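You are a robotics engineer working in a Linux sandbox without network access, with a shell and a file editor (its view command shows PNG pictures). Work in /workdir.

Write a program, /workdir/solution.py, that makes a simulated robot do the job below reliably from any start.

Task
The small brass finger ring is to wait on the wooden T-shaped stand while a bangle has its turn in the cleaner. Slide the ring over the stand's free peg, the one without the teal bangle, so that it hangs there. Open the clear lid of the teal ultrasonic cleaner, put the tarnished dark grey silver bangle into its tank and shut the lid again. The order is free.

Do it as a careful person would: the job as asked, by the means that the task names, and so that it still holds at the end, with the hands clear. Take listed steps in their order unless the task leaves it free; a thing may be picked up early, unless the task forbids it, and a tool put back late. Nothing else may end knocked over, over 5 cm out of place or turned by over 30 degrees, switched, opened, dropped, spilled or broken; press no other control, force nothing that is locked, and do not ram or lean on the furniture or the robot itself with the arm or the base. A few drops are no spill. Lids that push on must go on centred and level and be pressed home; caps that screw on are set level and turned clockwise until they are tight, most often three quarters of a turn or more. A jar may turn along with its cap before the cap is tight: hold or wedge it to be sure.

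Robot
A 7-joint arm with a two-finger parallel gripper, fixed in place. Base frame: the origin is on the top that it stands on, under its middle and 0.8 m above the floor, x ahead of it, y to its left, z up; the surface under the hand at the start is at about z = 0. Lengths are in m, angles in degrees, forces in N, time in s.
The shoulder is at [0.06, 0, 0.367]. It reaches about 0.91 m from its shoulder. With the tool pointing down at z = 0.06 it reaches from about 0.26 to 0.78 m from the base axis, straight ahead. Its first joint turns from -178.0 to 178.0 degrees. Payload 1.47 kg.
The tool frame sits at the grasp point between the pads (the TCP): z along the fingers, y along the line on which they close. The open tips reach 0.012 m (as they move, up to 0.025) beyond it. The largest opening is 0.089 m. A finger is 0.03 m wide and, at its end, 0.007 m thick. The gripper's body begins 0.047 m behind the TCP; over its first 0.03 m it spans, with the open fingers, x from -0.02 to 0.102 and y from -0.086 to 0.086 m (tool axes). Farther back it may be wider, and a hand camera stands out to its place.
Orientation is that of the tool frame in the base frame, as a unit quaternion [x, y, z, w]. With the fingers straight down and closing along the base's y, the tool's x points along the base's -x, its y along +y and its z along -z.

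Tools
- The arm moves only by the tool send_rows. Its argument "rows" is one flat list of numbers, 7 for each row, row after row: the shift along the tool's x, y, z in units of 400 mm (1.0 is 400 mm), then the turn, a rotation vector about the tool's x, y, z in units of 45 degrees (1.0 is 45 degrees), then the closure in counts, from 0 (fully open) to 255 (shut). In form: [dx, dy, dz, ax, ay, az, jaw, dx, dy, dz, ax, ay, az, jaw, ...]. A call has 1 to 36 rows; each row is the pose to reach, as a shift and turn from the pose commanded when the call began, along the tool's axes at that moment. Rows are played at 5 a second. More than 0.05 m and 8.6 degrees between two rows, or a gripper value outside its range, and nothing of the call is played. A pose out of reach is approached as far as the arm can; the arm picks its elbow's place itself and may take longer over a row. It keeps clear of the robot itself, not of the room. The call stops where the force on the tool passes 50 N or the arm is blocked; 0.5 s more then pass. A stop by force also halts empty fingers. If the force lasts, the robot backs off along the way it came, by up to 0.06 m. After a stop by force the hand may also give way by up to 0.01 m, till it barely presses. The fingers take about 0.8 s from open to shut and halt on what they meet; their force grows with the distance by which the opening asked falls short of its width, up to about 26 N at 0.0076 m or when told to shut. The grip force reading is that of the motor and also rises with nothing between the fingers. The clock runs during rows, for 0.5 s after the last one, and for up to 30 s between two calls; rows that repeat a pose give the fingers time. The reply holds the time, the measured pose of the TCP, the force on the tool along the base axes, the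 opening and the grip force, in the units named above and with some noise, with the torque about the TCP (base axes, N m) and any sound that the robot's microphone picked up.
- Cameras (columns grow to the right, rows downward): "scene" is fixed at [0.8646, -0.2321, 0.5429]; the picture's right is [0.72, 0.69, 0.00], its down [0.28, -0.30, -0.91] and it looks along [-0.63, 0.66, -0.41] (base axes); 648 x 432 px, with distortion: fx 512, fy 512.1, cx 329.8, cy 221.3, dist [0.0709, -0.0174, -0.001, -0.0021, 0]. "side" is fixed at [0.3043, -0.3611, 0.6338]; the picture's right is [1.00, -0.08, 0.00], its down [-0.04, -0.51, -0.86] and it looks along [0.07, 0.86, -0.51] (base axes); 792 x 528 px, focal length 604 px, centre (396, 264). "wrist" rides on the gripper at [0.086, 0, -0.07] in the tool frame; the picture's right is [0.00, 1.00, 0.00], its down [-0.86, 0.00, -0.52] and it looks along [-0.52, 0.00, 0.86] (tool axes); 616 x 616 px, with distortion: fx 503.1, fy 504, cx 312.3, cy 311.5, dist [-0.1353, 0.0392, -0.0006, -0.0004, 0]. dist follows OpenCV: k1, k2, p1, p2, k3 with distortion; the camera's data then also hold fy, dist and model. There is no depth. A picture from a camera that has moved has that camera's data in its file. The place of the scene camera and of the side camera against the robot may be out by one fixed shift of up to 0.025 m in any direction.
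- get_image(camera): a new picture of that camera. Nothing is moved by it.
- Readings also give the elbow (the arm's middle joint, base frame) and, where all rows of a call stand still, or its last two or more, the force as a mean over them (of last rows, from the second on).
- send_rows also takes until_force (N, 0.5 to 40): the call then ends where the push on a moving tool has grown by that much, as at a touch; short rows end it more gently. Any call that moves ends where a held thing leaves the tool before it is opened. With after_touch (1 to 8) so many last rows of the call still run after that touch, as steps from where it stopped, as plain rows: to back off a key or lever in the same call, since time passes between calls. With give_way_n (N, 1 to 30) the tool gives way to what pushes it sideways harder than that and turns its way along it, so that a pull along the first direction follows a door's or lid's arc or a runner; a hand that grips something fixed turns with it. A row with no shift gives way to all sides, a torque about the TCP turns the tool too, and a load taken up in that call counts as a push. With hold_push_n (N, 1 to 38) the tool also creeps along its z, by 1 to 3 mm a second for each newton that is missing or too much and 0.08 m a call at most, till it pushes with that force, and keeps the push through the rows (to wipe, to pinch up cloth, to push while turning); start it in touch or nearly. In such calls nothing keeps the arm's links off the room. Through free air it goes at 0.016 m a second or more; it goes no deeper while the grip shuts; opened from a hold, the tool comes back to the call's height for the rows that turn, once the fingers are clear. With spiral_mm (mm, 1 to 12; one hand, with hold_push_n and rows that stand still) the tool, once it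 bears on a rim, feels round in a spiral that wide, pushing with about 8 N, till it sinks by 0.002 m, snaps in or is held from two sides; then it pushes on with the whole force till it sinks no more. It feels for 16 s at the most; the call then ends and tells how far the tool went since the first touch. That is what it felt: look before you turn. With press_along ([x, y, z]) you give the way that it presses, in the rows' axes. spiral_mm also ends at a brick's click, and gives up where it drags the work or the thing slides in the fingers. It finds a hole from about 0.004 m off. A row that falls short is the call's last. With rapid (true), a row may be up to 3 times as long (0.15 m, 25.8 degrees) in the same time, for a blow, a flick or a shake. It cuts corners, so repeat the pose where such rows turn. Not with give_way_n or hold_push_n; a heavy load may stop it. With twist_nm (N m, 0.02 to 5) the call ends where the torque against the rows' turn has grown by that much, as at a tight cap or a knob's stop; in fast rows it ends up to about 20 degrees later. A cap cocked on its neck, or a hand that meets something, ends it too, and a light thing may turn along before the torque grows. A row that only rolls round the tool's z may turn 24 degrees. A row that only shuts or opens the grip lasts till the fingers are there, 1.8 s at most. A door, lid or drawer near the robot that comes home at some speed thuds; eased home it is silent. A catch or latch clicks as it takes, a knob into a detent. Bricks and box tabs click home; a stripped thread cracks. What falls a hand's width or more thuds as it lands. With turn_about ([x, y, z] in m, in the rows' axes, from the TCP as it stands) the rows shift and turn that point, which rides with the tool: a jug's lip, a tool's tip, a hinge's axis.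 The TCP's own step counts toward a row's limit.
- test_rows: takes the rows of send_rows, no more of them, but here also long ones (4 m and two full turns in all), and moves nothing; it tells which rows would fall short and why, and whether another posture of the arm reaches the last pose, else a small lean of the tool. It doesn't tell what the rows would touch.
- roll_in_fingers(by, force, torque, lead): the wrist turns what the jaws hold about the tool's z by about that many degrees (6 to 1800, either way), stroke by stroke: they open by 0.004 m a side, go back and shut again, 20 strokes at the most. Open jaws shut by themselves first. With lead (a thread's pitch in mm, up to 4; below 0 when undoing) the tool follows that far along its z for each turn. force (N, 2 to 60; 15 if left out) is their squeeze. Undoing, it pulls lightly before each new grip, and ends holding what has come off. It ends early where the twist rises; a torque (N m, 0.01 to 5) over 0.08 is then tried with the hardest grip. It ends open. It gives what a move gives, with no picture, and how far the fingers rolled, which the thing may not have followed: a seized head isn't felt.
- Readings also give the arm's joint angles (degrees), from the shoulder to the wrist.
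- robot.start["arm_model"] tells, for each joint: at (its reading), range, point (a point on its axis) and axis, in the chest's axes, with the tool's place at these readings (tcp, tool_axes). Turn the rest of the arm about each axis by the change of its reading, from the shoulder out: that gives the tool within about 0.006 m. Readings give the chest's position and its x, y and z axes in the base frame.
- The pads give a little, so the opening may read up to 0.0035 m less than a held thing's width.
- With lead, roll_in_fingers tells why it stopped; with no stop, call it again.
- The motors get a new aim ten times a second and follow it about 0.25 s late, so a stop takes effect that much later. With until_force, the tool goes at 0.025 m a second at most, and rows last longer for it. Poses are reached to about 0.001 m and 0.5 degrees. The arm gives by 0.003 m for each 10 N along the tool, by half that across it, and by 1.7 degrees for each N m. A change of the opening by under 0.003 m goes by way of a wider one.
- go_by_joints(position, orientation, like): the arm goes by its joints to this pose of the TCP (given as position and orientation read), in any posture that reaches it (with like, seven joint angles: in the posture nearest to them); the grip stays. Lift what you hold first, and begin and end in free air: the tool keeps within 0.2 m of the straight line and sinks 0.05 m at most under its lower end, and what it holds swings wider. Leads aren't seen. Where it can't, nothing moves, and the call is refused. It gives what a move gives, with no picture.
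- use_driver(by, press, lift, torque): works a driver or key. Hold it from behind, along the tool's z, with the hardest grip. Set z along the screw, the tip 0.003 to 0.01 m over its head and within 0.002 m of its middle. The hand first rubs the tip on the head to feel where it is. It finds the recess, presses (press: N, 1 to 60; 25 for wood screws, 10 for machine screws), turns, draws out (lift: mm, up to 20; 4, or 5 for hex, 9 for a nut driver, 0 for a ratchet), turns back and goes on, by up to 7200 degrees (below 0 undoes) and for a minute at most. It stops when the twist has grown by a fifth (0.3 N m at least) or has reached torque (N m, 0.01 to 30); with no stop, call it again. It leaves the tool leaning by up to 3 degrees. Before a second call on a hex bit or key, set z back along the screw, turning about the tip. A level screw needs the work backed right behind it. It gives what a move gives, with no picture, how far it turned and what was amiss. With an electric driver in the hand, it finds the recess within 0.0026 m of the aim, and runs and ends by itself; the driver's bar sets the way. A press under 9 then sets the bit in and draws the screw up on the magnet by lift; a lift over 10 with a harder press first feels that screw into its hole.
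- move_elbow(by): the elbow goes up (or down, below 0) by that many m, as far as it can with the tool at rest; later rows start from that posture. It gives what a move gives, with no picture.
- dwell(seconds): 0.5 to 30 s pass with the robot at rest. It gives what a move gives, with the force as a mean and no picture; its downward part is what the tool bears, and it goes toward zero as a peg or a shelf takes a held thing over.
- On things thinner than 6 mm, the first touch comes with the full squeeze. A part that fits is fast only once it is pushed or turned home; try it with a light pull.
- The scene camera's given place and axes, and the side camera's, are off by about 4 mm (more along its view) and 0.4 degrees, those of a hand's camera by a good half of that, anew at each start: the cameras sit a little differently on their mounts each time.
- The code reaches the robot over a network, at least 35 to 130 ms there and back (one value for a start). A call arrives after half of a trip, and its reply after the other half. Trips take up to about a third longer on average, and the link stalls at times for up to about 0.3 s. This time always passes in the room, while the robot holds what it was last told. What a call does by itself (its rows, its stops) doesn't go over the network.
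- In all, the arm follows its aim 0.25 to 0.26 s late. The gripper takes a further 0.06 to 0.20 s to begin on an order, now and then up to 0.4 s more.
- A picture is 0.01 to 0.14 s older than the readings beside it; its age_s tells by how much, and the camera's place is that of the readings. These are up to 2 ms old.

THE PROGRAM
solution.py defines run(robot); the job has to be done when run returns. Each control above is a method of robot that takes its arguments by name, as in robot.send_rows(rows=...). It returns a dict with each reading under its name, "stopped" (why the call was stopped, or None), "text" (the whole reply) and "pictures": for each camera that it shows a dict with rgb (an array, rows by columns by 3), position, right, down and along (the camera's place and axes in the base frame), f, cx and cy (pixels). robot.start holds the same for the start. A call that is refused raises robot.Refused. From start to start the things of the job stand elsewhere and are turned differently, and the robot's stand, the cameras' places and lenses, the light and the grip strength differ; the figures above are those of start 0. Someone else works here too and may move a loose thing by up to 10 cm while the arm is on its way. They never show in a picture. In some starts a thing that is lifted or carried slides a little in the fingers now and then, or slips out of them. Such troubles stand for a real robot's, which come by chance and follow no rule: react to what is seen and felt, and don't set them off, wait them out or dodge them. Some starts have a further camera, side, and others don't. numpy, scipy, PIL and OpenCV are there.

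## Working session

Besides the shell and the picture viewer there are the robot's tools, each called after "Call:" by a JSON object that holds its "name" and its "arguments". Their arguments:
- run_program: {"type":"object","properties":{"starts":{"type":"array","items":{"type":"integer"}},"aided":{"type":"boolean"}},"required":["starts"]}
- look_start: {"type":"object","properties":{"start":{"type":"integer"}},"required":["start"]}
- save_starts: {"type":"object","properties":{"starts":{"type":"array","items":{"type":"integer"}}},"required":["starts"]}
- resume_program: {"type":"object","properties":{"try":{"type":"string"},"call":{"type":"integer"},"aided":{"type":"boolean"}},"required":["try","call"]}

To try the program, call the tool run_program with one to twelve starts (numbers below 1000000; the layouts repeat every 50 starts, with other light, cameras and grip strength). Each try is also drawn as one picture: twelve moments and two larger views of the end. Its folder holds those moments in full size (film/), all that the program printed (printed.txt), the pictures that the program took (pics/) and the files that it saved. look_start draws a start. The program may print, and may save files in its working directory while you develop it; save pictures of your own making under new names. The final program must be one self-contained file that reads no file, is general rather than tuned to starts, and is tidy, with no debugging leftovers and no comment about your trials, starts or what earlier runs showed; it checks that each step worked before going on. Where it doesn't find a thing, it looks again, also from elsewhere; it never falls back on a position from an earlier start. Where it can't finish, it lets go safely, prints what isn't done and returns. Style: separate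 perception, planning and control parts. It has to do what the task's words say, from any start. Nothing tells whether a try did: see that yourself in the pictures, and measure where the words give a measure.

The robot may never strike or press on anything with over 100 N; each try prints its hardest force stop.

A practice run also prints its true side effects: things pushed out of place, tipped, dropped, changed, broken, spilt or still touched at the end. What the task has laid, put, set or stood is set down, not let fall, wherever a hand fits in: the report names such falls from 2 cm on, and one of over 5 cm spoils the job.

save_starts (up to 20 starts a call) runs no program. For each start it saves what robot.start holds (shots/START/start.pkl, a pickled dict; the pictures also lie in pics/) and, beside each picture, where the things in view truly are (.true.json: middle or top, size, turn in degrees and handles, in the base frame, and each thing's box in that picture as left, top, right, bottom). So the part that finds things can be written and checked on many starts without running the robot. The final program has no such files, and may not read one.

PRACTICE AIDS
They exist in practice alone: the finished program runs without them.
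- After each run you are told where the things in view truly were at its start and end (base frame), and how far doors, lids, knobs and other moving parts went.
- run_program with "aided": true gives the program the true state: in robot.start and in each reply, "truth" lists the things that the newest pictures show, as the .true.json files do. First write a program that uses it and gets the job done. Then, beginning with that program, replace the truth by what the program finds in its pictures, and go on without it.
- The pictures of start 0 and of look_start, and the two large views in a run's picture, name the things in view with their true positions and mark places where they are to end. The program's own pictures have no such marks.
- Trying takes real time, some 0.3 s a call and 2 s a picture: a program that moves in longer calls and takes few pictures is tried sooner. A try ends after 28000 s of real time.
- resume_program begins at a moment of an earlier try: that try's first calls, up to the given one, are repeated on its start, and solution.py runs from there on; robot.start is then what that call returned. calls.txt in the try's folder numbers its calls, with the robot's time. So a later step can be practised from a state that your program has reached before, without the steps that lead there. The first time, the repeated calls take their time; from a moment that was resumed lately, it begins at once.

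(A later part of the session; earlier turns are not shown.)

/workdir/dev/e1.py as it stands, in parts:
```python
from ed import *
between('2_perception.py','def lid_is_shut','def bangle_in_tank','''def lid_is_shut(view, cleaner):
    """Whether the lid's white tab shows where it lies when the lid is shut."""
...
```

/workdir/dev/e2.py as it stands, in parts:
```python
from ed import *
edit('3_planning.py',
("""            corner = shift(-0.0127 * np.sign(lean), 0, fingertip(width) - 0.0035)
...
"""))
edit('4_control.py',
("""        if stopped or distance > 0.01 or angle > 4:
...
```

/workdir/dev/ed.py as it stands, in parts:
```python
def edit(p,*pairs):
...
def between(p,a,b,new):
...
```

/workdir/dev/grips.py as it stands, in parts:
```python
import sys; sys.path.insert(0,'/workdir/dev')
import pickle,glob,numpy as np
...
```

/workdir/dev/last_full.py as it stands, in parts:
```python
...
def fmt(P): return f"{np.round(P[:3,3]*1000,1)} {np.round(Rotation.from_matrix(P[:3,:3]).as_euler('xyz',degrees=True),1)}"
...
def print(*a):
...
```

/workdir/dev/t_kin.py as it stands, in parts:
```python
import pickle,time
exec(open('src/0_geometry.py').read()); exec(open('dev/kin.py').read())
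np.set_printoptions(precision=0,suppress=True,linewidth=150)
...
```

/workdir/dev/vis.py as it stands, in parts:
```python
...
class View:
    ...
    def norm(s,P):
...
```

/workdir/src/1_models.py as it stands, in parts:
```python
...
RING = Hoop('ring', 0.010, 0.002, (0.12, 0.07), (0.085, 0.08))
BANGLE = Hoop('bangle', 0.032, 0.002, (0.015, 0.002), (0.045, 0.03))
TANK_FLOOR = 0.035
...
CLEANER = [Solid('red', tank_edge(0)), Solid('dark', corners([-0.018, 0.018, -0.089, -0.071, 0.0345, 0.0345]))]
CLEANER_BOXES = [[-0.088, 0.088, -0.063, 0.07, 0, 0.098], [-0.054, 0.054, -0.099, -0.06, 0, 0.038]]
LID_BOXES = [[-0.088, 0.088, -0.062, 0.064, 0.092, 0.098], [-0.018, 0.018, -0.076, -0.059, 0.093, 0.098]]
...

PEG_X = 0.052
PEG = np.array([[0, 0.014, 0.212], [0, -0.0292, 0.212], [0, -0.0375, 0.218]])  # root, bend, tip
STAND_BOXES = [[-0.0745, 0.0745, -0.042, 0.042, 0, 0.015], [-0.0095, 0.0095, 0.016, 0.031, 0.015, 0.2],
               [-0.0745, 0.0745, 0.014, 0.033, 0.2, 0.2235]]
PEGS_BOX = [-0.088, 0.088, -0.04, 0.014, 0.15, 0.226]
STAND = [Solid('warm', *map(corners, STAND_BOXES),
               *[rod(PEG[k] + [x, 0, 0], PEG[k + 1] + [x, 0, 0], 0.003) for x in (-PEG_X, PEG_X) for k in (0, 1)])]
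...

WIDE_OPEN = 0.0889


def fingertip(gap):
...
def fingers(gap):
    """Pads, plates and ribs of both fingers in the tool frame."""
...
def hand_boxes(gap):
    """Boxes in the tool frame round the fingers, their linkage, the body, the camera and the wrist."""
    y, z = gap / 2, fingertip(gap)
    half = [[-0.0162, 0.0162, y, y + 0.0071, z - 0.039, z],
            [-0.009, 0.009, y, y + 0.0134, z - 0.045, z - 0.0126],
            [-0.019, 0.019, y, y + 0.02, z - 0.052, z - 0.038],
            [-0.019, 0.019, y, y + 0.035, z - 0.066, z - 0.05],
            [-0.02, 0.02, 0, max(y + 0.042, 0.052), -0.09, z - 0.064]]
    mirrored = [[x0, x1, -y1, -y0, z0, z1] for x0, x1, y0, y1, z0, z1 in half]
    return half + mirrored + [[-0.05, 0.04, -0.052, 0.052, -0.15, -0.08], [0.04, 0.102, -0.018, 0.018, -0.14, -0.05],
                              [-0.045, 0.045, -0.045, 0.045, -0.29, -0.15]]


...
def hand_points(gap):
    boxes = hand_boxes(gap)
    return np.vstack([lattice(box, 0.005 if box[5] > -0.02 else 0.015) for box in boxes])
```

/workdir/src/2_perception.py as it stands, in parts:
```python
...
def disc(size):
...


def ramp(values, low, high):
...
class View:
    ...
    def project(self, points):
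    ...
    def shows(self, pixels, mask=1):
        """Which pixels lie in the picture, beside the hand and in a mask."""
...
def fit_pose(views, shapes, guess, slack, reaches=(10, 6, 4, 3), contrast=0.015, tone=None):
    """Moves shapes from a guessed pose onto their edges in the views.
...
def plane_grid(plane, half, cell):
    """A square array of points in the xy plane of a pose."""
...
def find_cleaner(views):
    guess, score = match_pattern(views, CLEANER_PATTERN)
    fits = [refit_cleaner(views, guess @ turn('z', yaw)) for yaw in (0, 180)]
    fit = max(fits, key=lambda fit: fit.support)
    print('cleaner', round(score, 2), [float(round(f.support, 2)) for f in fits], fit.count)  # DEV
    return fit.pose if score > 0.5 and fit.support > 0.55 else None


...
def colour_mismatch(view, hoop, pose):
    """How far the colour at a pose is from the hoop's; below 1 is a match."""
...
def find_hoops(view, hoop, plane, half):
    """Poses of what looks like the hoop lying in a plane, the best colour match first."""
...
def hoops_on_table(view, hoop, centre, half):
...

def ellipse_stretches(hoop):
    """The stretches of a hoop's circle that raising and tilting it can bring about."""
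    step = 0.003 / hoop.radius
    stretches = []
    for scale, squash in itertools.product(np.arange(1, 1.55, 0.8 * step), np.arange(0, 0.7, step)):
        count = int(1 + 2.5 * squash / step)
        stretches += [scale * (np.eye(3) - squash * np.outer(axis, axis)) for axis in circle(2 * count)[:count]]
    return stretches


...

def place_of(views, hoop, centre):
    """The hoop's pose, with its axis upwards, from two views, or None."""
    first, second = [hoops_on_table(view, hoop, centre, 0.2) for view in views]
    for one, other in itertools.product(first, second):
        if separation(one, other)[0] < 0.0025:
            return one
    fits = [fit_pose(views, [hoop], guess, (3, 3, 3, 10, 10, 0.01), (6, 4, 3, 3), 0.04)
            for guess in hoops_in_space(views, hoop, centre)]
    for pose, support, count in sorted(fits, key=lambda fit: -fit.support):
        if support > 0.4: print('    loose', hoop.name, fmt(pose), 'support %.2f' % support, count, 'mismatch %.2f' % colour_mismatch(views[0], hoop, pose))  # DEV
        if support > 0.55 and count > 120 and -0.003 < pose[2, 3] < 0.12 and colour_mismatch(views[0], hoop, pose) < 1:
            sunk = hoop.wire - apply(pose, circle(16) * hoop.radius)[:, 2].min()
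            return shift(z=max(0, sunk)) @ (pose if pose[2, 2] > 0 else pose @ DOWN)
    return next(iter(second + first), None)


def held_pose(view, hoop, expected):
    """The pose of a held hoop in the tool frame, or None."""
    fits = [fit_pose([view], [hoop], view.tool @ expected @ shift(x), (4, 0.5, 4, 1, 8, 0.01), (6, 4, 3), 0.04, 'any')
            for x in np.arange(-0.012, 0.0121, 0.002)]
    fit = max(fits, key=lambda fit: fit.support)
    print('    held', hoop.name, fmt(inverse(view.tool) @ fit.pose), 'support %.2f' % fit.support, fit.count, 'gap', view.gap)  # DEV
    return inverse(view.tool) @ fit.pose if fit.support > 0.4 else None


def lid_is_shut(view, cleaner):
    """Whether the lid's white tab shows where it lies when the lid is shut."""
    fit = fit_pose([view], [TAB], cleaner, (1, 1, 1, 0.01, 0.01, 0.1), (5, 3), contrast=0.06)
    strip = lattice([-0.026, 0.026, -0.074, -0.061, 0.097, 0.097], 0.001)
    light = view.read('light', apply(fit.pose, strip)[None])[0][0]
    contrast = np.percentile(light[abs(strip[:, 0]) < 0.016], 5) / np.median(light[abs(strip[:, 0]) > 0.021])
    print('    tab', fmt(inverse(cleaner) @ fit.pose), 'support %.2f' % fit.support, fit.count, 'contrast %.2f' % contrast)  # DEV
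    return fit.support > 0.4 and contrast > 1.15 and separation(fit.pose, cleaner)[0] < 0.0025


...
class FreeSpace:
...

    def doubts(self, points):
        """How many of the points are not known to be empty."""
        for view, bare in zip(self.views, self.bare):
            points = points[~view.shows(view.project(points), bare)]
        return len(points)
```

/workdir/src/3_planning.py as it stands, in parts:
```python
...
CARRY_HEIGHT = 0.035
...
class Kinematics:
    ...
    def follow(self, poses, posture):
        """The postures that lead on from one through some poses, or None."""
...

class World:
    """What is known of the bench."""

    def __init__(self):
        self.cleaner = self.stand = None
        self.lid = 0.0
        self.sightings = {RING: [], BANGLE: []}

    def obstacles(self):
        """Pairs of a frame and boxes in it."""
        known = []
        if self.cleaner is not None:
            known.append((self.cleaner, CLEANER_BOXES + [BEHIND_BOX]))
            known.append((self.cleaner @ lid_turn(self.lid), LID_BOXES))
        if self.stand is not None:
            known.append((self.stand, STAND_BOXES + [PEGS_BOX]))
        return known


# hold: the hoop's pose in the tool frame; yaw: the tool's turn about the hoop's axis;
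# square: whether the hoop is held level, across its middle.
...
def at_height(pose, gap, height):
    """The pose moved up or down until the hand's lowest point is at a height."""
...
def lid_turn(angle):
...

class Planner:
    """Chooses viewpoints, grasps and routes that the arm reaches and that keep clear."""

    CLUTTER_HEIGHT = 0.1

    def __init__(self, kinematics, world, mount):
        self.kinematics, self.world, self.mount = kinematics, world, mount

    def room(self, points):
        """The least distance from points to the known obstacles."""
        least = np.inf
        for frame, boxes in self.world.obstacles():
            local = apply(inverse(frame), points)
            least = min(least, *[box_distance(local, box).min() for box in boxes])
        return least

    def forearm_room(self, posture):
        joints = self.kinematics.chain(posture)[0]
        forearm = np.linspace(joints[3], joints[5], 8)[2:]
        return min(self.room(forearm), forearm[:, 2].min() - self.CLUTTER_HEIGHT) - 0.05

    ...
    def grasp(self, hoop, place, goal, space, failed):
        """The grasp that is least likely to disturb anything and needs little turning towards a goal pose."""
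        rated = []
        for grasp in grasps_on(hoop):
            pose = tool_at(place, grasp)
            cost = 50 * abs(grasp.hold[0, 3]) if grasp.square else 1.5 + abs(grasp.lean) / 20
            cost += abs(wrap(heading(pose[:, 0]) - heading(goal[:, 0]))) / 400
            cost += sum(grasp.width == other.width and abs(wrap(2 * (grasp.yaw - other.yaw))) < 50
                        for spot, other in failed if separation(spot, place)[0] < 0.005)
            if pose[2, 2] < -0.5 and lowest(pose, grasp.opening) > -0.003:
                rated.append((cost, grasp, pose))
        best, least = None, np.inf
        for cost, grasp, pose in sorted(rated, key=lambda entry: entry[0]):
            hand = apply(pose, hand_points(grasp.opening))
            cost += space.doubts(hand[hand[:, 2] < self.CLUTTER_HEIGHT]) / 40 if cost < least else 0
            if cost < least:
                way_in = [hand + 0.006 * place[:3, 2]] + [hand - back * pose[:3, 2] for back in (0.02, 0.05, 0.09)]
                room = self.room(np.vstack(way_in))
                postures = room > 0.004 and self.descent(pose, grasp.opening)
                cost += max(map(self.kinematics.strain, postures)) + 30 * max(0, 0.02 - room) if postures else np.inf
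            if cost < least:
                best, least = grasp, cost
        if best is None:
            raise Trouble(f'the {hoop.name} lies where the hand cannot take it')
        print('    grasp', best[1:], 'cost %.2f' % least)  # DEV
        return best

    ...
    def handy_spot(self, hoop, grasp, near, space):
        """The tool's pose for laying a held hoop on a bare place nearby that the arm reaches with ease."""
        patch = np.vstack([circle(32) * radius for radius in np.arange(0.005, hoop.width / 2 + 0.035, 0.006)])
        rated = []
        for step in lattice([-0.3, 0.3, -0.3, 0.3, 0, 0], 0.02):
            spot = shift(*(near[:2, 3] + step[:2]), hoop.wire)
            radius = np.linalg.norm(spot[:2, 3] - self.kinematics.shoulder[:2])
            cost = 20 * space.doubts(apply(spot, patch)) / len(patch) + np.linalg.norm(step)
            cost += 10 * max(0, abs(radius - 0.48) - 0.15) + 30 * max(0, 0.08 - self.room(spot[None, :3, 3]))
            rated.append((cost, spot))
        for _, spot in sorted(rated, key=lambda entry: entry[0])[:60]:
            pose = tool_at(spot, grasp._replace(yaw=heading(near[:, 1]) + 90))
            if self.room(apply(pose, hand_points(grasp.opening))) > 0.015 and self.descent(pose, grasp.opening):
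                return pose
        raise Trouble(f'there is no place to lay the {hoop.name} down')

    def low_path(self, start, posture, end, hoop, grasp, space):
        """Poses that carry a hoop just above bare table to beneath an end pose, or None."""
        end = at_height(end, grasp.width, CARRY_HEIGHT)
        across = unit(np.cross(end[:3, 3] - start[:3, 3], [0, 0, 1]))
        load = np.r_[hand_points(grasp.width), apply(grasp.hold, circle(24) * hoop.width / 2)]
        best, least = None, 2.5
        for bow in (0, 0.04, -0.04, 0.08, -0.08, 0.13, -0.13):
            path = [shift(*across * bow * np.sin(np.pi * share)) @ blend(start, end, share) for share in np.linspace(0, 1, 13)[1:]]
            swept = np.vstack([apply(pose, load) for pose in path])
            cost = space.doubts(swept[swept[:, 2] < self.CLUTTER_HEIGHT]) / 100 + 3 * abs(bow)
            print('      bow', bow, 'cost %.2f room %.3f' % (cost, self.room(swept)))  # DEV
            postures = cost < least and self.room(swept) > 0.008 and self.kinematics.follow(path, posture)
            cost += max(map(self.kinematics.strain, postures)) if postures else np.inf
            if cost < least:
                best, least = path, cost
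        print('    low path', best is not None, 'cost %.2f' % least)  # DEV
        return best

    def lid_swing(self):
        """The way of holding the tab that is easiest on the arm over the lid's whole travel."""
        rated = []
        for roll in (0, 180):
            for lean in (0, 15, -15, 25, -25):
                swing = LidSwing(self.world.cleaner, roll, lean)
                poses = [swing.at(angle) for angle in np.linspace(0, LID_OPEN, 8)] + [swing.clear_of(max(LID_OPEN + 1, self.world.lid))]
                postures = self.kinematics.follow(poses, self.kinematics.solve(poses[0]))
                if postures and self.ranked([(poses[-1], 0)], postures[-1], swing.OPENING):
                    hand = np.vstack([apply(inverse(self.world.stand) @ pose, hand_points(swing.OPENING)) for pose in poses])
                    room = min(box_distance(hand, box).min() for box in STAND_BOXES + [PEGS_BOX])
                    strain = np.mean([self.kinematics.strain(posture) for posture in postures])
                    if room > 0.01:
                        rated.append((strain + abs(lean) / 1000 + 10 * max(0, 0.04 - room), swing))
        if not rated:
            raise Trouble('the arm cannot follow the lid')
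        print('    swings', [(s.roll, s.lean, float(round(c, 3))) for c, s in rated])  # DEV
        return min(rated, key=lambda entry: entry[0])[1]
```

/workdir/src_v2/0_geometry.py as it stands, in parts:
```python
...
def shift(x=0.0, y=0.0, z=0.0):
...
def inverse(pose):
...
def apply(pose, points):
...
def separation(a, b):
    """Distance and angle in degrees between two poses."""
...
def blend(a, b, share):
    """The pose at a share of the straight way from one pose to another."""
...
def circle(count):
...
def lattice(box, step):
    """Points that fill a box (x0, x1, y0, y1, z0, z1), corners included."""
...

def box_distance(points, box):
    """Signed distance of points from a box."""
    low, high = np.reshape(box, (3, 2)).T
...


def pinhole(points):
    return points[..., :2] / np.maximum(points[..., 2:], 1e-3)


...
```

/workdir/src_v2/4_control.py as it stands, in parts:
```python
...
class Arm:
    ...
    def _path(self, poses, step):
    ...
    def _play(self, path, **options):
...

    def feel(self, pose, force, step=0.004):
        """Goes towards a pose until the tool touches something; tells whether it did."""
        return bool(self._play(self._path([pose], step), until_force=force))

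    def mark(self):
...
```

View /workdir/runs/021_start23/film.png

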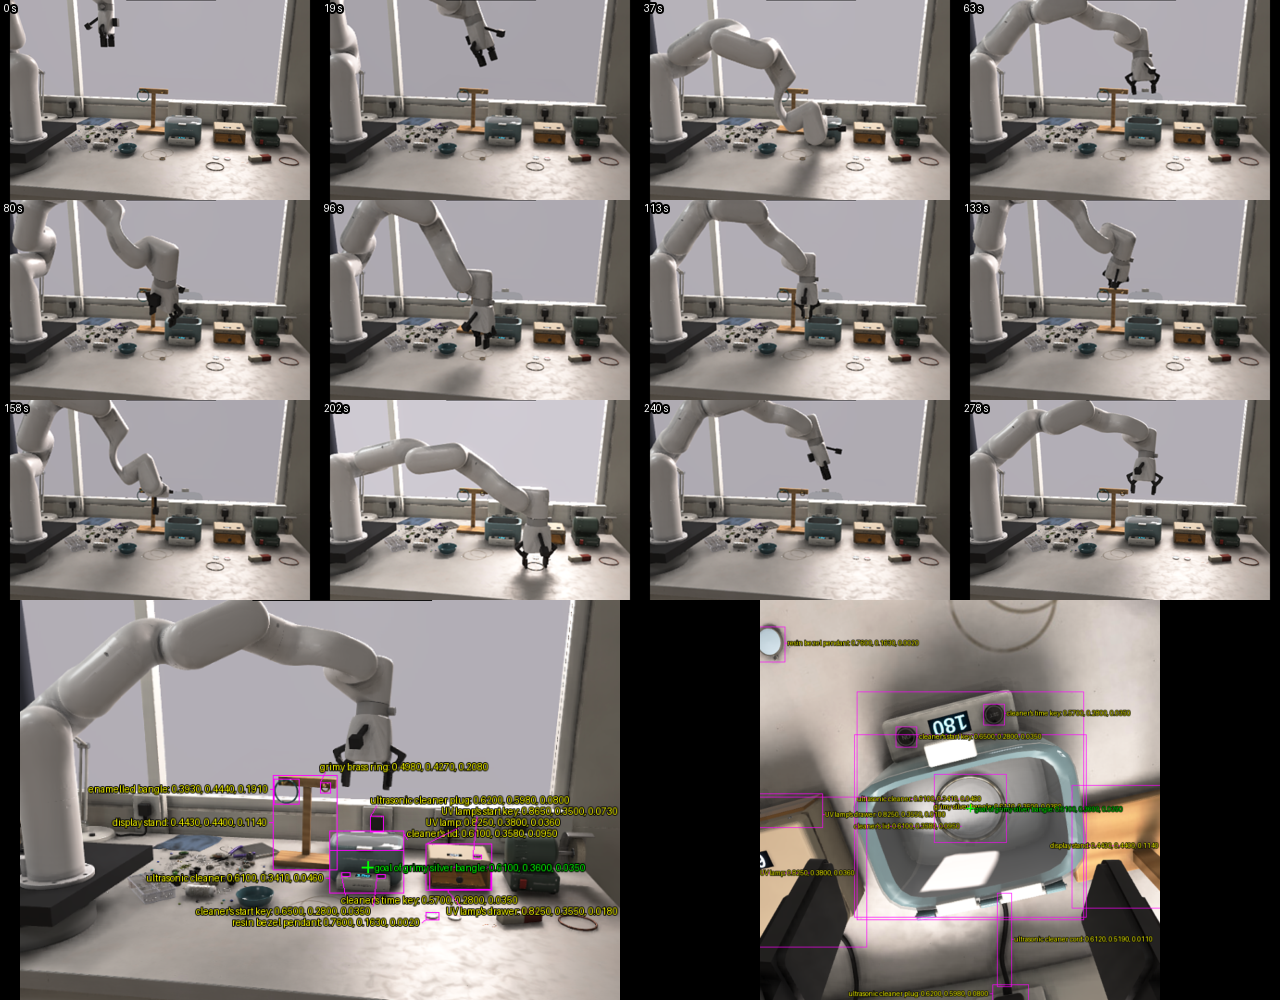

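View /workdir/v/a.jpg

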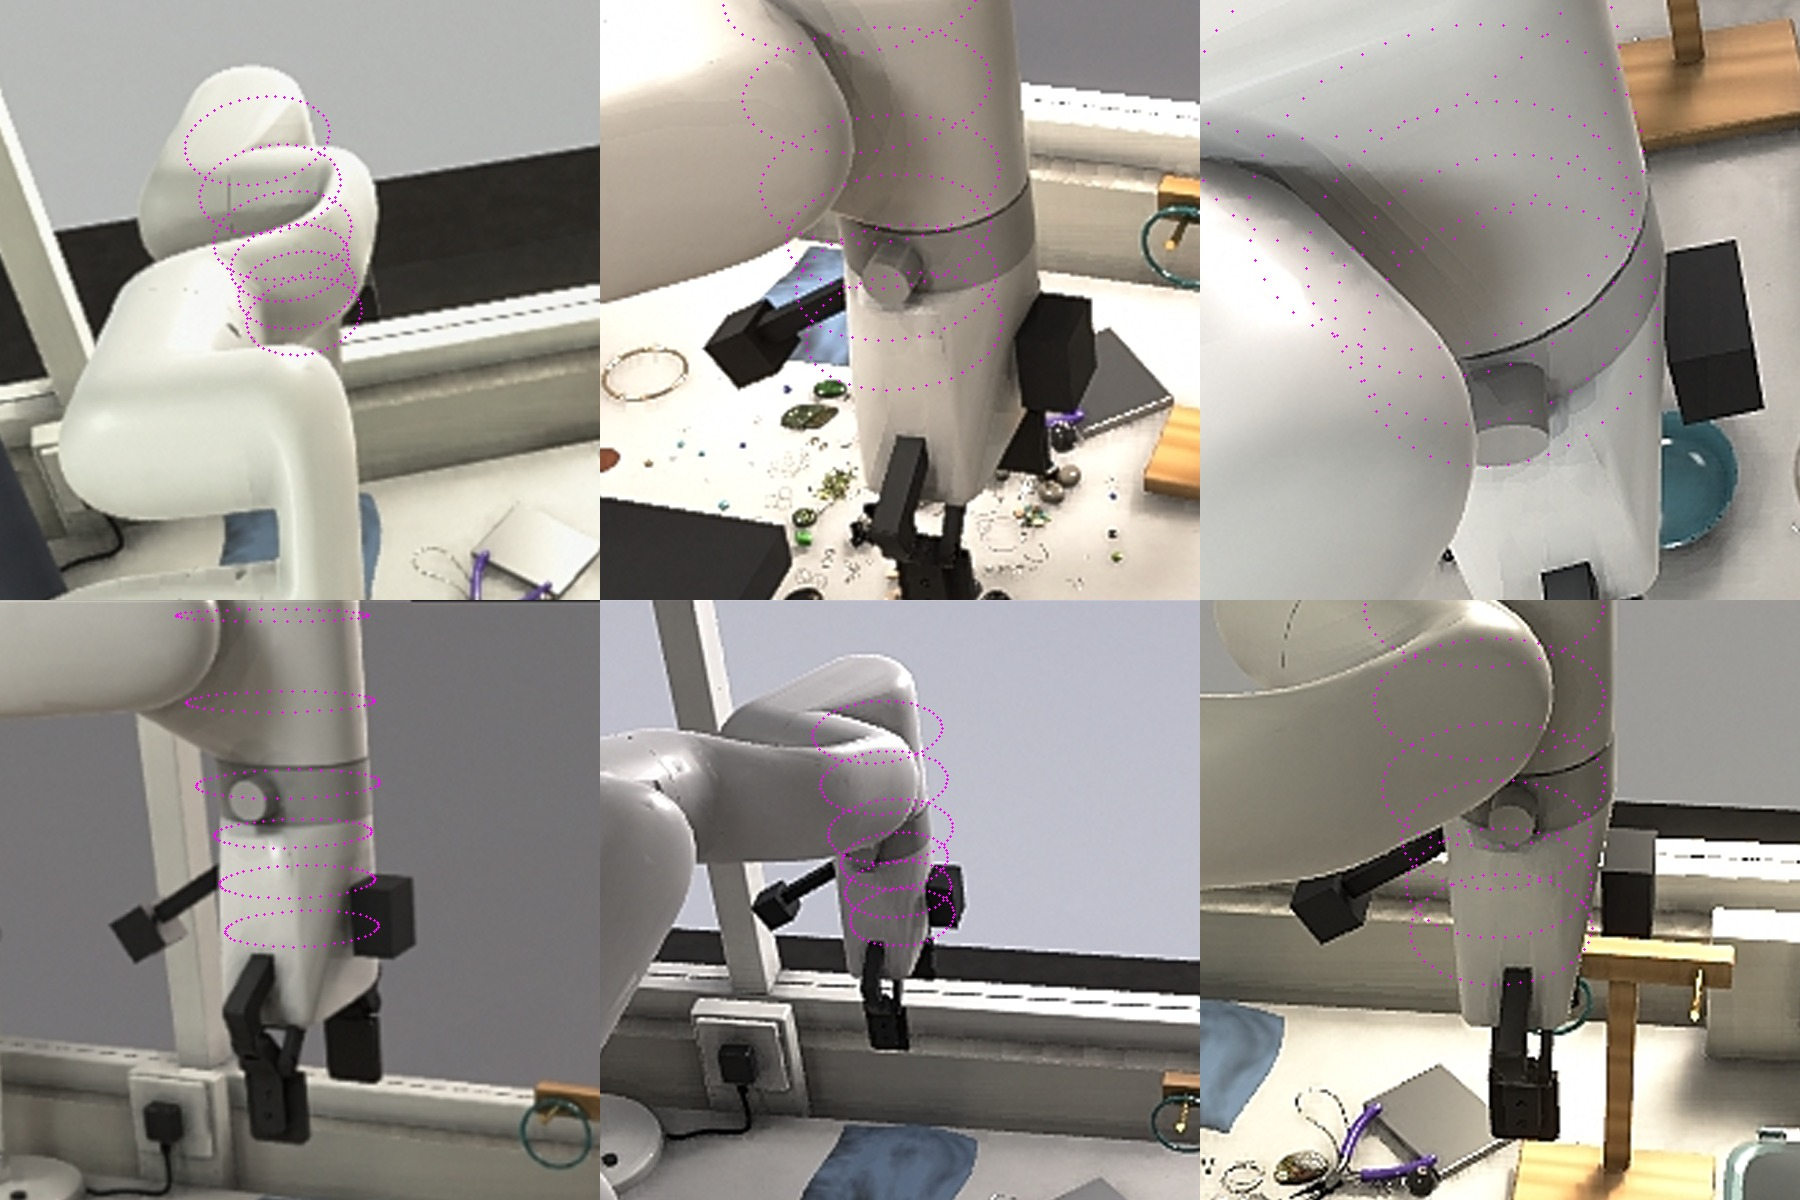

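```bash
cd /workdir && cat > /tmp/e.py <<'E'
import sys; sys.path.insert(0,'/workdir/dev')
from ed import *
between('0_geometry.py',"def box_distance","def pinhole",'''def box_distance(points, box, rounding=0.0):
    """Signed distance of points from a box whose upright edges may be rounded."""
    def joined(parts):
        return np.linalg.norm(np.maximum(parts, 0), axis=-1) + np.minimum(parts.max(-1), 0)

    low, high = np.reshape(box, (3, 2)).T
    outside = np.maximum(low - points, points - high)
    return joined(np.stack([joined(outside[..., :2] + rounding) - rounding, outside[..., 2]], -1))


def boxes_distance(points, boxes):
    return np.min([box_distance(points, box) for box in boxes], 0)


''')
between('1_models.py',"CLEANER_BOXES = ","CLEANER_PATTERN",'')
edit('1_models.py',
("\nPEG_X = 0.052\n",'''

def cleaner_distance(points):
    """Signed distance from the cleaner's hollow body, its panel, its hinges and the wall behind it."""
    body = box_distance(points, [-0.087, 0.087, -0.063, 0.063, -1, 0.092], 0.028)
    tank = box_distance(points, [-0.072, 0.072, -0.049, 0.049, TANK_FLOOR, 1], 0.03)
    others = [[-0.054, 0.054, -0.099, -0.06, 0, 0.038], [-0.052, 0.052, 0.055, 0.07, 0.08, 0.1], [-2, 2, 0.215, 2, 0, 2]]
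    return np.minimum(np.maximum(body, -tank), boxes_distance(points, others))


def lid_distance(points):
    return np.minimum(box_distance(points, [-0.087, 0.087, -0.063, 0.063, 0.092, 0.098], 0.028),
                      box_distance(points, [-0.018, 0.018, -0.076, -0.059, 0.093, 0.098]))


PEG_X = 0.052
'''),
("PEGS_BOX = [-0.088, 0.088, -0.04, 0.014, 0.15, 0.226]\n",""),
("\nWIDE_OPEN = 0.0889\n",'''

def stand_distance(points, free_peg):
    """Signed distance from the stand with a bangle on each peg that is not known to be free."""
    pegs = [[x - half, x + half, -0.041, 0.014, bottom, 0.226] for x in (-PEG_X, PEG_X)
            for half, bottom in [(0.013, 0.193) if x == free_peg else (0.036, 0.15)]]
    return boxes_distance(points, STAND_BOXES + pegs)


WIDE_OPEN = 0.0889
'''),
('''    return half + mirrored + [[-0.05, 0.04, -0.052, 0.052, -0.15, -0.08], [0.04, 0.102, -0.018, 0.018, -0.14, -0.05],
                              [-0.045, 0.045, -0.045, 0.045, -0.29, -0.15]]
''','''    body = [[-0.032, 0.032, -0.05, 0.05, -0.135, -0.08], [-0.052, -0.02, -0.022, 0.022, -0.12, -0.077],
            [-0.012, 0.012, -0.056, 0.056, -0.165, -0.135], [0.03, 0.102, -0.018, 0.018, -0.14, -0.05]]
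    wrist = [[-x, x, -y, y, -0.29, -0.11] for x, y in ((0.04, 0.018), (0.031, 0.031), (0.018, 0.04))]
    return half + mirrored + body + wrist
'''),
('''    boxes = hand_boxes(gap)
    return np.vstack([lattice(box, 0.005 if box[5] > -0.02 else 0.015) for box in boxes])
''','''    """Points all over the hand in the tool frame, closest together on the fingers."""
    boxes = hand_boxes(gap)
    points = np.vstack([lattice(box, 0.005 if box[5] > -0.02 else 0.015) for box in boxes])
    return points[boxes_distance(points, boxes) > -0.002]
'''))
between('2_perception.py',"def held_pose","def lid_is_shut",'''def held_pose(view, hoop, expected):
    """The pose of a held hoop in the tool frame, or None."""
    guess = view.tool @ expected
    fits = [fit_pose([view], [hoop], guess @ shift(x), (3, 0.5, 3, 8, 8, 0.01), (8, 6, 4, 3, 3), 0.04, 'any')
            for x in np.arange(-0.012, 0.0121, 0.003)]
    fit = max(fits, key=lambda fit: fit.support - 15 * separation(fit.pose, guess)[0])
    print('    held', hoop.name, fmt(inverse(view.tool) @ fit.pose), 'support %.2f' % fit.support, fit.count, 'gap', view.gap)  # DEV
    return inverse(view.tool) @ fit.pose if fit.support > 0.4 else None


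''')
edit('2_perception.py',
('''def ellipse_stretches''','''def hoops_lying(view, hoop, centre, world):
    """Poses of what looks like the hoop lying near a point: on the table, the tank's floor or the stand's foot."""
    found = [pose for pose in hoops_on_table(view, hoop, centre, 0.2) if world.distance(pose[:3, 3]) > 0]
    for frame, half in ((world.cleaner @ shift(z=TANK_FLOOR), [0.066, 0.043]), (world.stand @ shift(z=0.015), [0.074, 0.042])):
        if np.linalg.norm(frame[:2, 3] - centre[:2]) < 0.2:
            found += [pose for pose in find_hoops(view, hoop, frame @ shift(z=hoop.wire), 0.09)
                      if (abs(inverse(frame) @ pose)[:2, 3] < half).all()]
    return sorted(found, key=lambda pose: colour_mismatch(view, hoop, pose))


def ellipse_stretches'''),
("def place_of(views, hoop, centre):","def place_of(views, hoop, centre, world):"),
("    first, second = [hoops_on_table(view, hoop, centre, 0.2) for view in views]","    first, second = [hoops_lying(view, hoop, centre, world) for view in views]"),
('''    def doubts(self, points):
        """How many of the points are not known to be empty."""
        for view, bare in zip(self.views, self.bare):
            points = points[~view.shows(view.project(points), bare)]
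        return len(points)
''','''    def doubts(self, points):
        """Which of the points are not known to be empty."""
        doubtful = np.ones(points.shape[:-1], bool)
        for view, bare in zip(self.views, self.bare):
            doubtful[doubtful] = ~view.shows(view.project(points[doubtful]), bare)
        return doubtful
'''))
between('3_planning.py',"class World:","# hold: the hoop",'''class World:
    """What is known of the bench."""

    def __init__(self):
        self.cleaner = self.stand = self.free_peg = None
        self.lid = 0.0
        self.sightings = {RING: [], BANGLE: []}

    def distance(self, points):
        """Signed distance of points from the known obstacles."""
        if self.cleaner is None:
            return np.ones(points.shape[:-1])
        return np.min([cleaner_distance(apply(inverse(self.cleaner), points)),
                       lid_distance(apply(inverse(self.cleaner @ lid_turn(self.lid)), points)),
                       stand_distance(apply(inverse(self.stand), points), self.free_peg)], 0)


''')
between('3_planning.py',"    def room(self, points):","    def forearm_room",'''    def room(self, points):
        return self.world.distance(points).min()

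''')
between('3_planning.py',"    def low_path(","    def lid_swing",'''    def low_path(self, start, posture, end, hoop, grasp, space):
        """Poses that carry a hoop just above the table to beneath an end pose, and the doubt along them, or None."""
        end = at_height(end, grasp.width, CARRY_HEIGHT)
        load = np.r_[hand_points(grasp.width), apply(grasp.hold, circle(24) * hoop.width / 2)]
        outline = np.vstack([apply(pose, load) - pose[:3, 3] * [1, 1, 0] for pose in (start, blend(start, end, 0.5), end)])
        cell, half = 0.01, 0.45
        grid = plane_grid(shift(*(start + end)[:2, 3] / 2), half, cell)
        toll = 1.0 + 100 * (abs(np.linalg.norm((grid - self.kinematics.shoulder)[..., :2], axis=-1) - 0.48) > 0.26)
        for height in (CARRY_HEIGHT, 0.06, 0.085):
            footprint = np.zeros((41, 41))
            columns, rows = np.clip(outline[abs(outline[:, 2] - height) < 0.0125, :2] / cell + 20.5, 0, 40).astype(int).T
            footprint[rows, columns] = 1
            layer = grid + [0, 0, height]
            taken = 0.1 * space.doubts(layer) + 5.0 * (self.world.distance(layer) < 0.008)
            toll += cv2.filter2D(taken, -1, cv2.dilate(footprint, disc(3)))
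        ends = [tuple(np.round((pose[:2, 3] - grid[0, 0, :2]) / cell).astype(int)[::-1]) for pose in (start, end)]
        spots = [grid[index][:2] for index in cheapest_way(toll, *ends)[3:-2:3]] + [end[:2, 3]]
        for turning in ((0.15, 0.85), (0, 0.5), (0.5, 1)):
            path = [blend(start, end, share) for share in ramp(np.linspace(0, 1, len(spots) + 1)[1:], *turning)]
            path = [at_height(shift(*spot - pose[:2, 3]) @ pose, grasp.width, CARRY_HEIGHT) for spot, pose in zip(spots, path)]
            poses = [blend(a, b, share) for a, b in zip([start] + path, path) for share in (0.33, 0.67, 1)]
            swept = np.vstack([apply(pose, load) for pose in poses])
            print('      low', turning, len(spots), 'room %.3f' % self.room(swept), 'doubt', space.doubts(swept[swept[:, 2] < self.CLUTTER_HEIGHT]).sum())  # DEV
            if self.room(swept) > min(0.006, self.room(apply(start, load)) - 0.001) and self.kinematics.follow(path, posture):
                return path, space.doubts(swept[swept[:, 2] < self.CLUTTER_HEIGHT]).sum()
        return None

''')
edit('3_planning.py',
("class Planner:",'''def cheapest_way(toll, start, end):
    """The cells of the cheapest way between two cells of a map of tolls."""
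    toll = np.pad(toll[1:-1, 1:-1], 1, constant_values=np.inf)
    steps = [step for step in itertools.product((-1, 0, 1), repeat=2) if any(step)]
    cost = np.full(toll.shape, np.inf)
    cost[end] = 0
    for _ in range(2 * len(toll)):
        cost = np.min([cost] + [np.roll(cost, step, (0, 1)) + toll * np.hypot(*step) for step in steps], 0)
    way = [start]
    while way[-1] != end:
        row, column = way[-1]
        down, right = min(steps, key=lambda step: cost[row + step[0], column + step[1]] + toll[row, column] * np.hypot(*step))
        way.append((row + down, column + right))
    return way


class Planner:'''),
("space.doubts(hand[hand[:, 2] < self.CLUTTER_HEIGHT]) / 40","space.doubts(hand[hand[:, 2] < self.CLUTTER_HEIGHT]).sum() / 30"),
("20 * space.doubts(apply(spot, patch)) / len(patch)","20 * space.doubts(apply(spot, patch)).mean()"),
("                    room = min(box_distance(hand, box).min() for box in STAND_BOXES + [PEGS_BOX])\n","                    room = stand_distance(hand, self.world.free_peg).min()\n"))
edit('4_control.py',
('''    def feel(self, pose, force, step=0.004):
        """Goes towards a pose until the tool touches something; tells whether it did."""
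        return bool(self._play(self._path([pose], step), until_force=force))
''','''    def feel(self, *poses, force, step=0.004):
        """Goes slowly through poses until the tool touches something; tells whether it did."""
        return bool(self._play(self._path(poses, step), until_force=force))
'''))
E
python /tmp/e.py && grep -n "feel(" src/5_task.py
```

```text
156:            if arm.feel(tool_at(place, grasp) @ shift(z=-back), 5):
165:        arm.feel(pose @ shift(z=growth + 0.004), 3, step=0.002)
217:        arm.feel(shift(z=-0.008) @ pose, 3)
257:        if arm.feel(swing.at(start), 6):
299:        arm.feel(at_cleaner(cleaner, 0, 0, floor - 0.008) @ in_hand, 4)
325:        arm.feel(shift(z=-0.004) @ pose, 2, step=0.003)
332:        arm.feel(rest @ shift(z=DEEP_HOLD - fingertip(RING.width)), 4)
```

```bash
cd /workdir && wc -l src/*.py && cat src/0_geometry.py src/1_models.py
```

```text
  115 src/0_geometry.py
  155 src/1_models.py
  394 src/2_perception.py
  381 src/3_planning.py
   94 src/4_control.py
  422 src/5_task.py
 1561 total
"""Put a bangle into an ultrasonic cleaner and hang a ring on a T-shaped stand.

Lengths are in m and poses are 4x4 matrices. The cleaner and the stand each have a frame
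with its origin on the table under their middle, x to their right and y to their back.
"""
import collections
import functools
import itertools

import cv2
import numpy as np
from scipy.spatial.transform import Rotation


class Trouble(Exception):
    """A step did not work out."""


# ------------------------------------------------------------------------------ geometry

def unit(v):
    v = np.asarray(v, float)
    return v / (np.linalg.norm(v, axis=-1, keepdims=True) + 1e-12)


def rigid(position=(0, 0, 0), rotation=np.eye(3)):
    pose = np.eye(4)
    pose[:3, :3], pose[:3, 3] = rotation, position
    return pose


def shift(x=0.0, y=0.0, z=0.0):
    return rigid((x, y, z))


def turn(axis, degrees):
    return rigid(rotation=Rotation.from_euler(axis, degrees, degrees=True).as_matrix())


def twist(vector):
    """Pose from a shift and a rotation vector."""
    return rigid(vector[:3], cv2.Rodrigues(np.array(vector[3:], float))[0])


def untwist(pose):
    return np.r_[pose[:3, 3], Rotation.from_matrix(pose[:3, :3]).as_rotvec()]


def inverse(pose):
    return rigid(-pose[:3, 3] @ pose[:3, :3], pose[:3, :3].T)


def apply(pose, points):
    return np.asarray(points) @ pose[:3, :3].T + pose[:3, 3]


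def separation(a, b):
    """Distance and angle in degrees between two poses."""
    step = untwist(inverse(a) @ b)
    return np.linalg.norm(step[:3]), np.degrees(np.linalg.norm(step[3:]))


def blend(a, b, share):
    """The pose at a share of the straight way from one pose to another."""
    return a @ twist(untwist(inverse(a) @ b) * share)


def heading(vector):
    return np.degrees(np.arctan2(vector[1], vector[0]))


def wrap(degrees):
    return (degrees + 180) % 360 - 180


def circle(count):
    angles = (np.arange(count) + 0.5) * 2 * np.pi / count
    return np.c_[np.cos(angles), np.sin(angles), np.zeros(count)]


def lattice(box, step):
    """Points that fill a box (x0, x1, y0, y1, z0, z1), corners included."""
    ticks = [np.linspace(a, b, int(np.ceil((b - a) / step)) + 1) for a, b in np.reshape(box, (3, 2))]
    return np.stack(np.meshgrid(*ticks), -1).reshape(-1, 3)


def corners(box):
    return lattice(box, 100)


def box_distance(points, box, rounding=0.0):
    """Signed distance of points from a box whose upright edges may be rounded."""
    def joined(parts):
        return np.linalg.norm(np.maximum(parts, 0), axis=-1) + np.minimum(parts.max(-1), 0)

    low, high = np.reshape(box, (3, 2)).T
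    outside = np.maximum(low - points, points - high)
    return joined(np.stack([joined(outside[..., :2] + rounding) - rounding, outside[..., 2]], -1))


def boxes_distance(points, boxes):
    return np.min([box_distance(points, box) for box in boxes], 0)


def pinhole(points):
    return points[..., :2] / np.maximum(points[..., 2:], 1e-3)


def in_polygon(points, polygon):
    """Which points lie in a convex polygon with anticlockwise corners."""
    side, offset = np.roll(polygon, -1, 0) - polygon, points[:, None] - polygon
    return (side[:, 0] * offset[..., 1] > side[:, 1] * offset[..., 0]).all(1)


DOWN = turn('x', 180)


# -------------------------------------------------------------------------------- models

class Solid:
    """Convex parts, given by their corners, that stand out from their ground in a tone."""

    def __init__(self, tone, *parts):
        self.tone, self.parts = tone, parts

    def outline(self, camera):
        """Points of the silhouette seen from a camera pose, and points just outside them."""
        to_camera = inverse(camera)
        hulls = []
        for part in self.parts:
            flat = pinhole(apply(to_camera, part)).astype(np.float32)
            order = cv2.convexHull(flat, returnPoints=False)[:, 0]
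            hulls.append((part[order], flat[order]))
        points, beyond = [np.zeros((0, 3))], [np.zeros((0, 3))]
        for hull, flat in hulls:
            marks = np.r_[0, np.cumsum(np.linalg.norm(np.roll(flat, -1, 0) - flat, axis=1))]
            spots = np.arange(0.004, min(marks[-1], 6), 0.008)
            side = np.searchsorted(marks, spots) - 1
            along = (np.roll(hull, -1, 0) - hull)[side]
            edge = hull[side] + along * ((spots - marks[side]) / np.diff(marks)[side])[:, None]
            outside = edge + 1e-4 * unit(np.cross(along, edge - camera[:3, 3]))
            for _, other in hulls:
                if other is not flat:
                    free = ~in_polygon(pinhole(apply(to_camera, outside)), other)
                    edge, outside = edge[free], outside[free]
            points.append(edge)
            beyond.append(outside)
        return np.vstack(points), np.vstack(beyond)


class Hoop:
    """A ring of round wire about the z axis, with its yellowness and ruddiness."""

    tone = 'tint'

    def __init__(self, name, radius, wire, colour, colour_slack):
        self.name, self.radius, self.wire = name, radius, wire
        self.colour, self.colour_slack = colour, colour_slack
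        self.width = 2 * (radius + wire)

    def outline(self, camera):
        spokes = circle(48)
        core = spokes * self.radius
        across = unit(np.cross(np.cross([0, 0, 1], spokes), core - camera[:3, 3]))
        core, across = np.r_[core, core], np.r_[across, -across]
        return core + across * self.wire, core + across * (self.wire + 1e-4)


def rod(start, end, radius):
    """Corners of a rod that lies across the x axis."""
    start, end = np.array(start), np.array(end)
    rim = radius * circle(12)[:, :2] @ [[1, 0, 0], np.cross(unit(end - start), [1, 0, 0])]
    return np.r_[start + rim, end + rim]


def tank_edge(margin):
    """The edge of the tank's opening, widened by a margin."""
    spokes = circle(64)
    return np.sign(spokes) * abs(spokes) ** 0.417 * [0.074 + margin, 0.051 + margin, 0] + [0, 0, 0.092]


RING = Hoop('ring', 0.010, 0.002, (0.12, 0.07), (0.085, 0.08))
BANGLE = Hoop('bangle', 0.032, 0.002, (0.015, 0.002), (0.045, 0.03))

TANK_FLOOR = 0.035
RIM_SPOT = np.array([0.0775, -0.018, 0.092])  # on the flat top of a side wall
HINGE = shift(0, 0.064, 0.095)
LID_OPEN = 98
TAB = Solid('light', corners([-0.018, 0.018, -0.076, -0.059, 0.0935, 0.097]))
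CLEANER = [Solid('red', tank_edge(0)), Solid('dark', corners([-0.018, 0.018, -0.089, -0.071, 0.0345, 0.0345]))]
CLEANER_PATTERN = [('teal', 0.092, [(tank_edge(0.005), 1), (tank_edge(-0.008), -0.5), (tank_edge(-0.02), -0.5)])]


def cleaner_distance(points):
    """Signed distance from the cleaner's hollow body, its panel, its hinges and the wall behind it."""
    body = box_distance(points, [-0.087, 0.087, -0.063, 0.063, -1, 0.092], 0.028)
    tank = box_distance(points, [-0.072, 0.072, -0.049, 0.049, TANK_FLOOR, 1], 0.03)
    others = [[-0.054, 0.054, -0.099, -0.06, 0, 0.038], [-0.052, 0.052, 0.055, 0.07, 0.08, 0.1], [-2, 2, 0.215, 2, 0, 2]]
    return np.minimum(np.maximum(body, -tank), boxes_distance(points, others))


def lid_distance(points):
    return np.minimum(box_distance(points, [-0.087, 0.087, -0.063, 0.063, 0.092, 0.098], 0.028),
                      box_distance(points, [-0.018, 0.018, -0.076, -0.059, 0.093, 0.098]))


PEG_X = 0.052
PEG = np.array([[0, 0.014, 0.212], [0, -0.0292, 0.212], [0, -0.0375, 0.218]])  # root, bend, tip
STAND_BOXES = [[-0.0745, 0.0745, -0.042, 0.042, 0, 0.015], [-0.0095, 0.0095, 0.016, 0.031, 0.015, 0.2],
               [-0.0745, 0.0745, 0.014, 0.033, 0.2, 0.2235]]
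STAND = [Solid('warm', *map(corners, STAND_BOXES),
               *[rod(PEG[k] + [x, 0, 0], PEG[k + 1] + [x, 0, 0], 0.003) for x in (-PEG_X, PEG_X) for k in (0, 1)])]
STAND_PATTERN = [('wood', 0.015, [(lattice([-0.07, 0.07, -0.038, 0.038, 0, 0], 0.008), 0.5),
                                  (lattice([-0.08, 0.08, -0.05, -0.05, 0, 0], 0.004), -0.25),
                                  (lattice([-0.083, -0.083, -0.04, 0.04, 0, 0], 0.004), -0.125),
                                  (lattice([0.083, 0.083, -0.04, 0.04, 0, 0], 0.004), -0.125)]),
                 ('wood', 0.2235, [(lattice([-0.07, 0.07, 0.018, 0.029, 0, 0], 0.004), 0.5),
                                   (lattice([-0.08, 0.08, 0.044, 0.044, 0, 0], 0.004), -0.25)])]


def stand_distance(points, free_peg):
    """Signed distance from the stand with a bangle on each peg that is not known to be free."""
    pegs = [[x - half, x + half, -0.041, 0.014, bottom, 0.226] for x in (-PEG_X, PEG_X)
            for half, bottom in [(0.013, 0.193) if x == free_peg else (0.036, 0.15)]]
    return boxes_distance(points, STAND_BOXES + pegs)


WIDE_OPEN = 0.0889


def fingertip(gap):
    """How far the fingertips reach beyond the TCP at an opening."""
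    return np.sqrt(0.055 ** 2 - ((gap - 0.018) / 2) ** 2) - 0.0299


def fingers(gap):
    """Pads, plates and ribs of both fingers in the tool frame."""
    parts = []
    for half, inner, outer, end, rounding in ((0.0148, 0.0002, 0.003, 0.00095, 0.003),
                                              (0.01615, 0.002, 0.0071, 0.00025, 0.0035),
                                              (0.008, 0.004, 0.0134, 0.0126, 0.001)):
        arc = circle(16)[:4, :2] * rounding + [half - rounding, -end - rounding]
        profile = np.r_[arc, [[half, -0.039]]]
        plate = np.array([(side * x, y + gap / 2, z + fingertip(gap))
                          for x, z in profile for side in (-1, 1) for y in (inner, outer)])
        parts += [plate, plate * [1, -1, 1]]
    return Solid('dark', *parts)


def hand_boxes(gap):
    """Boxes in the tool frame round the fingers, their linkage, the body, the camera and the wrist."""
    y, z = gap / 2, fingertip(gap)
    half = [[-0.0162, 0.0162, y, y + 0.0071, z - 0.039, z],
            [-0.009, 0.009, y, y + 0.0134, z - 0.045, z - 0.0126],
            [-0.019, 0.019, y, y + 0.02, z - 0.052, z - 0.038],
            [-0.019, 0.019, y, y + 0.035, z - 0.066, z - 0.05],
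            [-0.02, 0.02, 0, max(y + 0.042, 0.052), -0.09, z - 0.064]]
    mirrored = [[x0, x1, -y1, -y0, z0, z1] for x0, x1, y0, y1, z0, z1 in half]
    body = [[-0.032, 0.032, -0.05, 0.05, -0.135, -0.08], [-0.052, -0.02, -0.022, 0.022, -0.12, -0.077],
            [-0.012, 0.012, -0.056, 0.056, -0.165, -0.135], [0.03, 0.102, -0.018, 0.018, -0.14, -0.05]]
    wrist = [[-x, x, -y, y, -0.29, -0.11] for x, y in ((0.04, 0.018), (0.031, 0.031), (0.018, 0.04))]
    return half + mirrored + body + wrist


@functools.lru_cache(maxsize=32)
def hand_points(gap):
    """Points all over the hand in the tool frame, closest together on the fingers."""
    boxes = hand_boxes(gap)
    points = np.vstack([lattice(box, 0.005 if box[5] > -0.02 else 0.015) for box in boxes])
    return points[boxes_distance(points, boxes) > -0.002]
```

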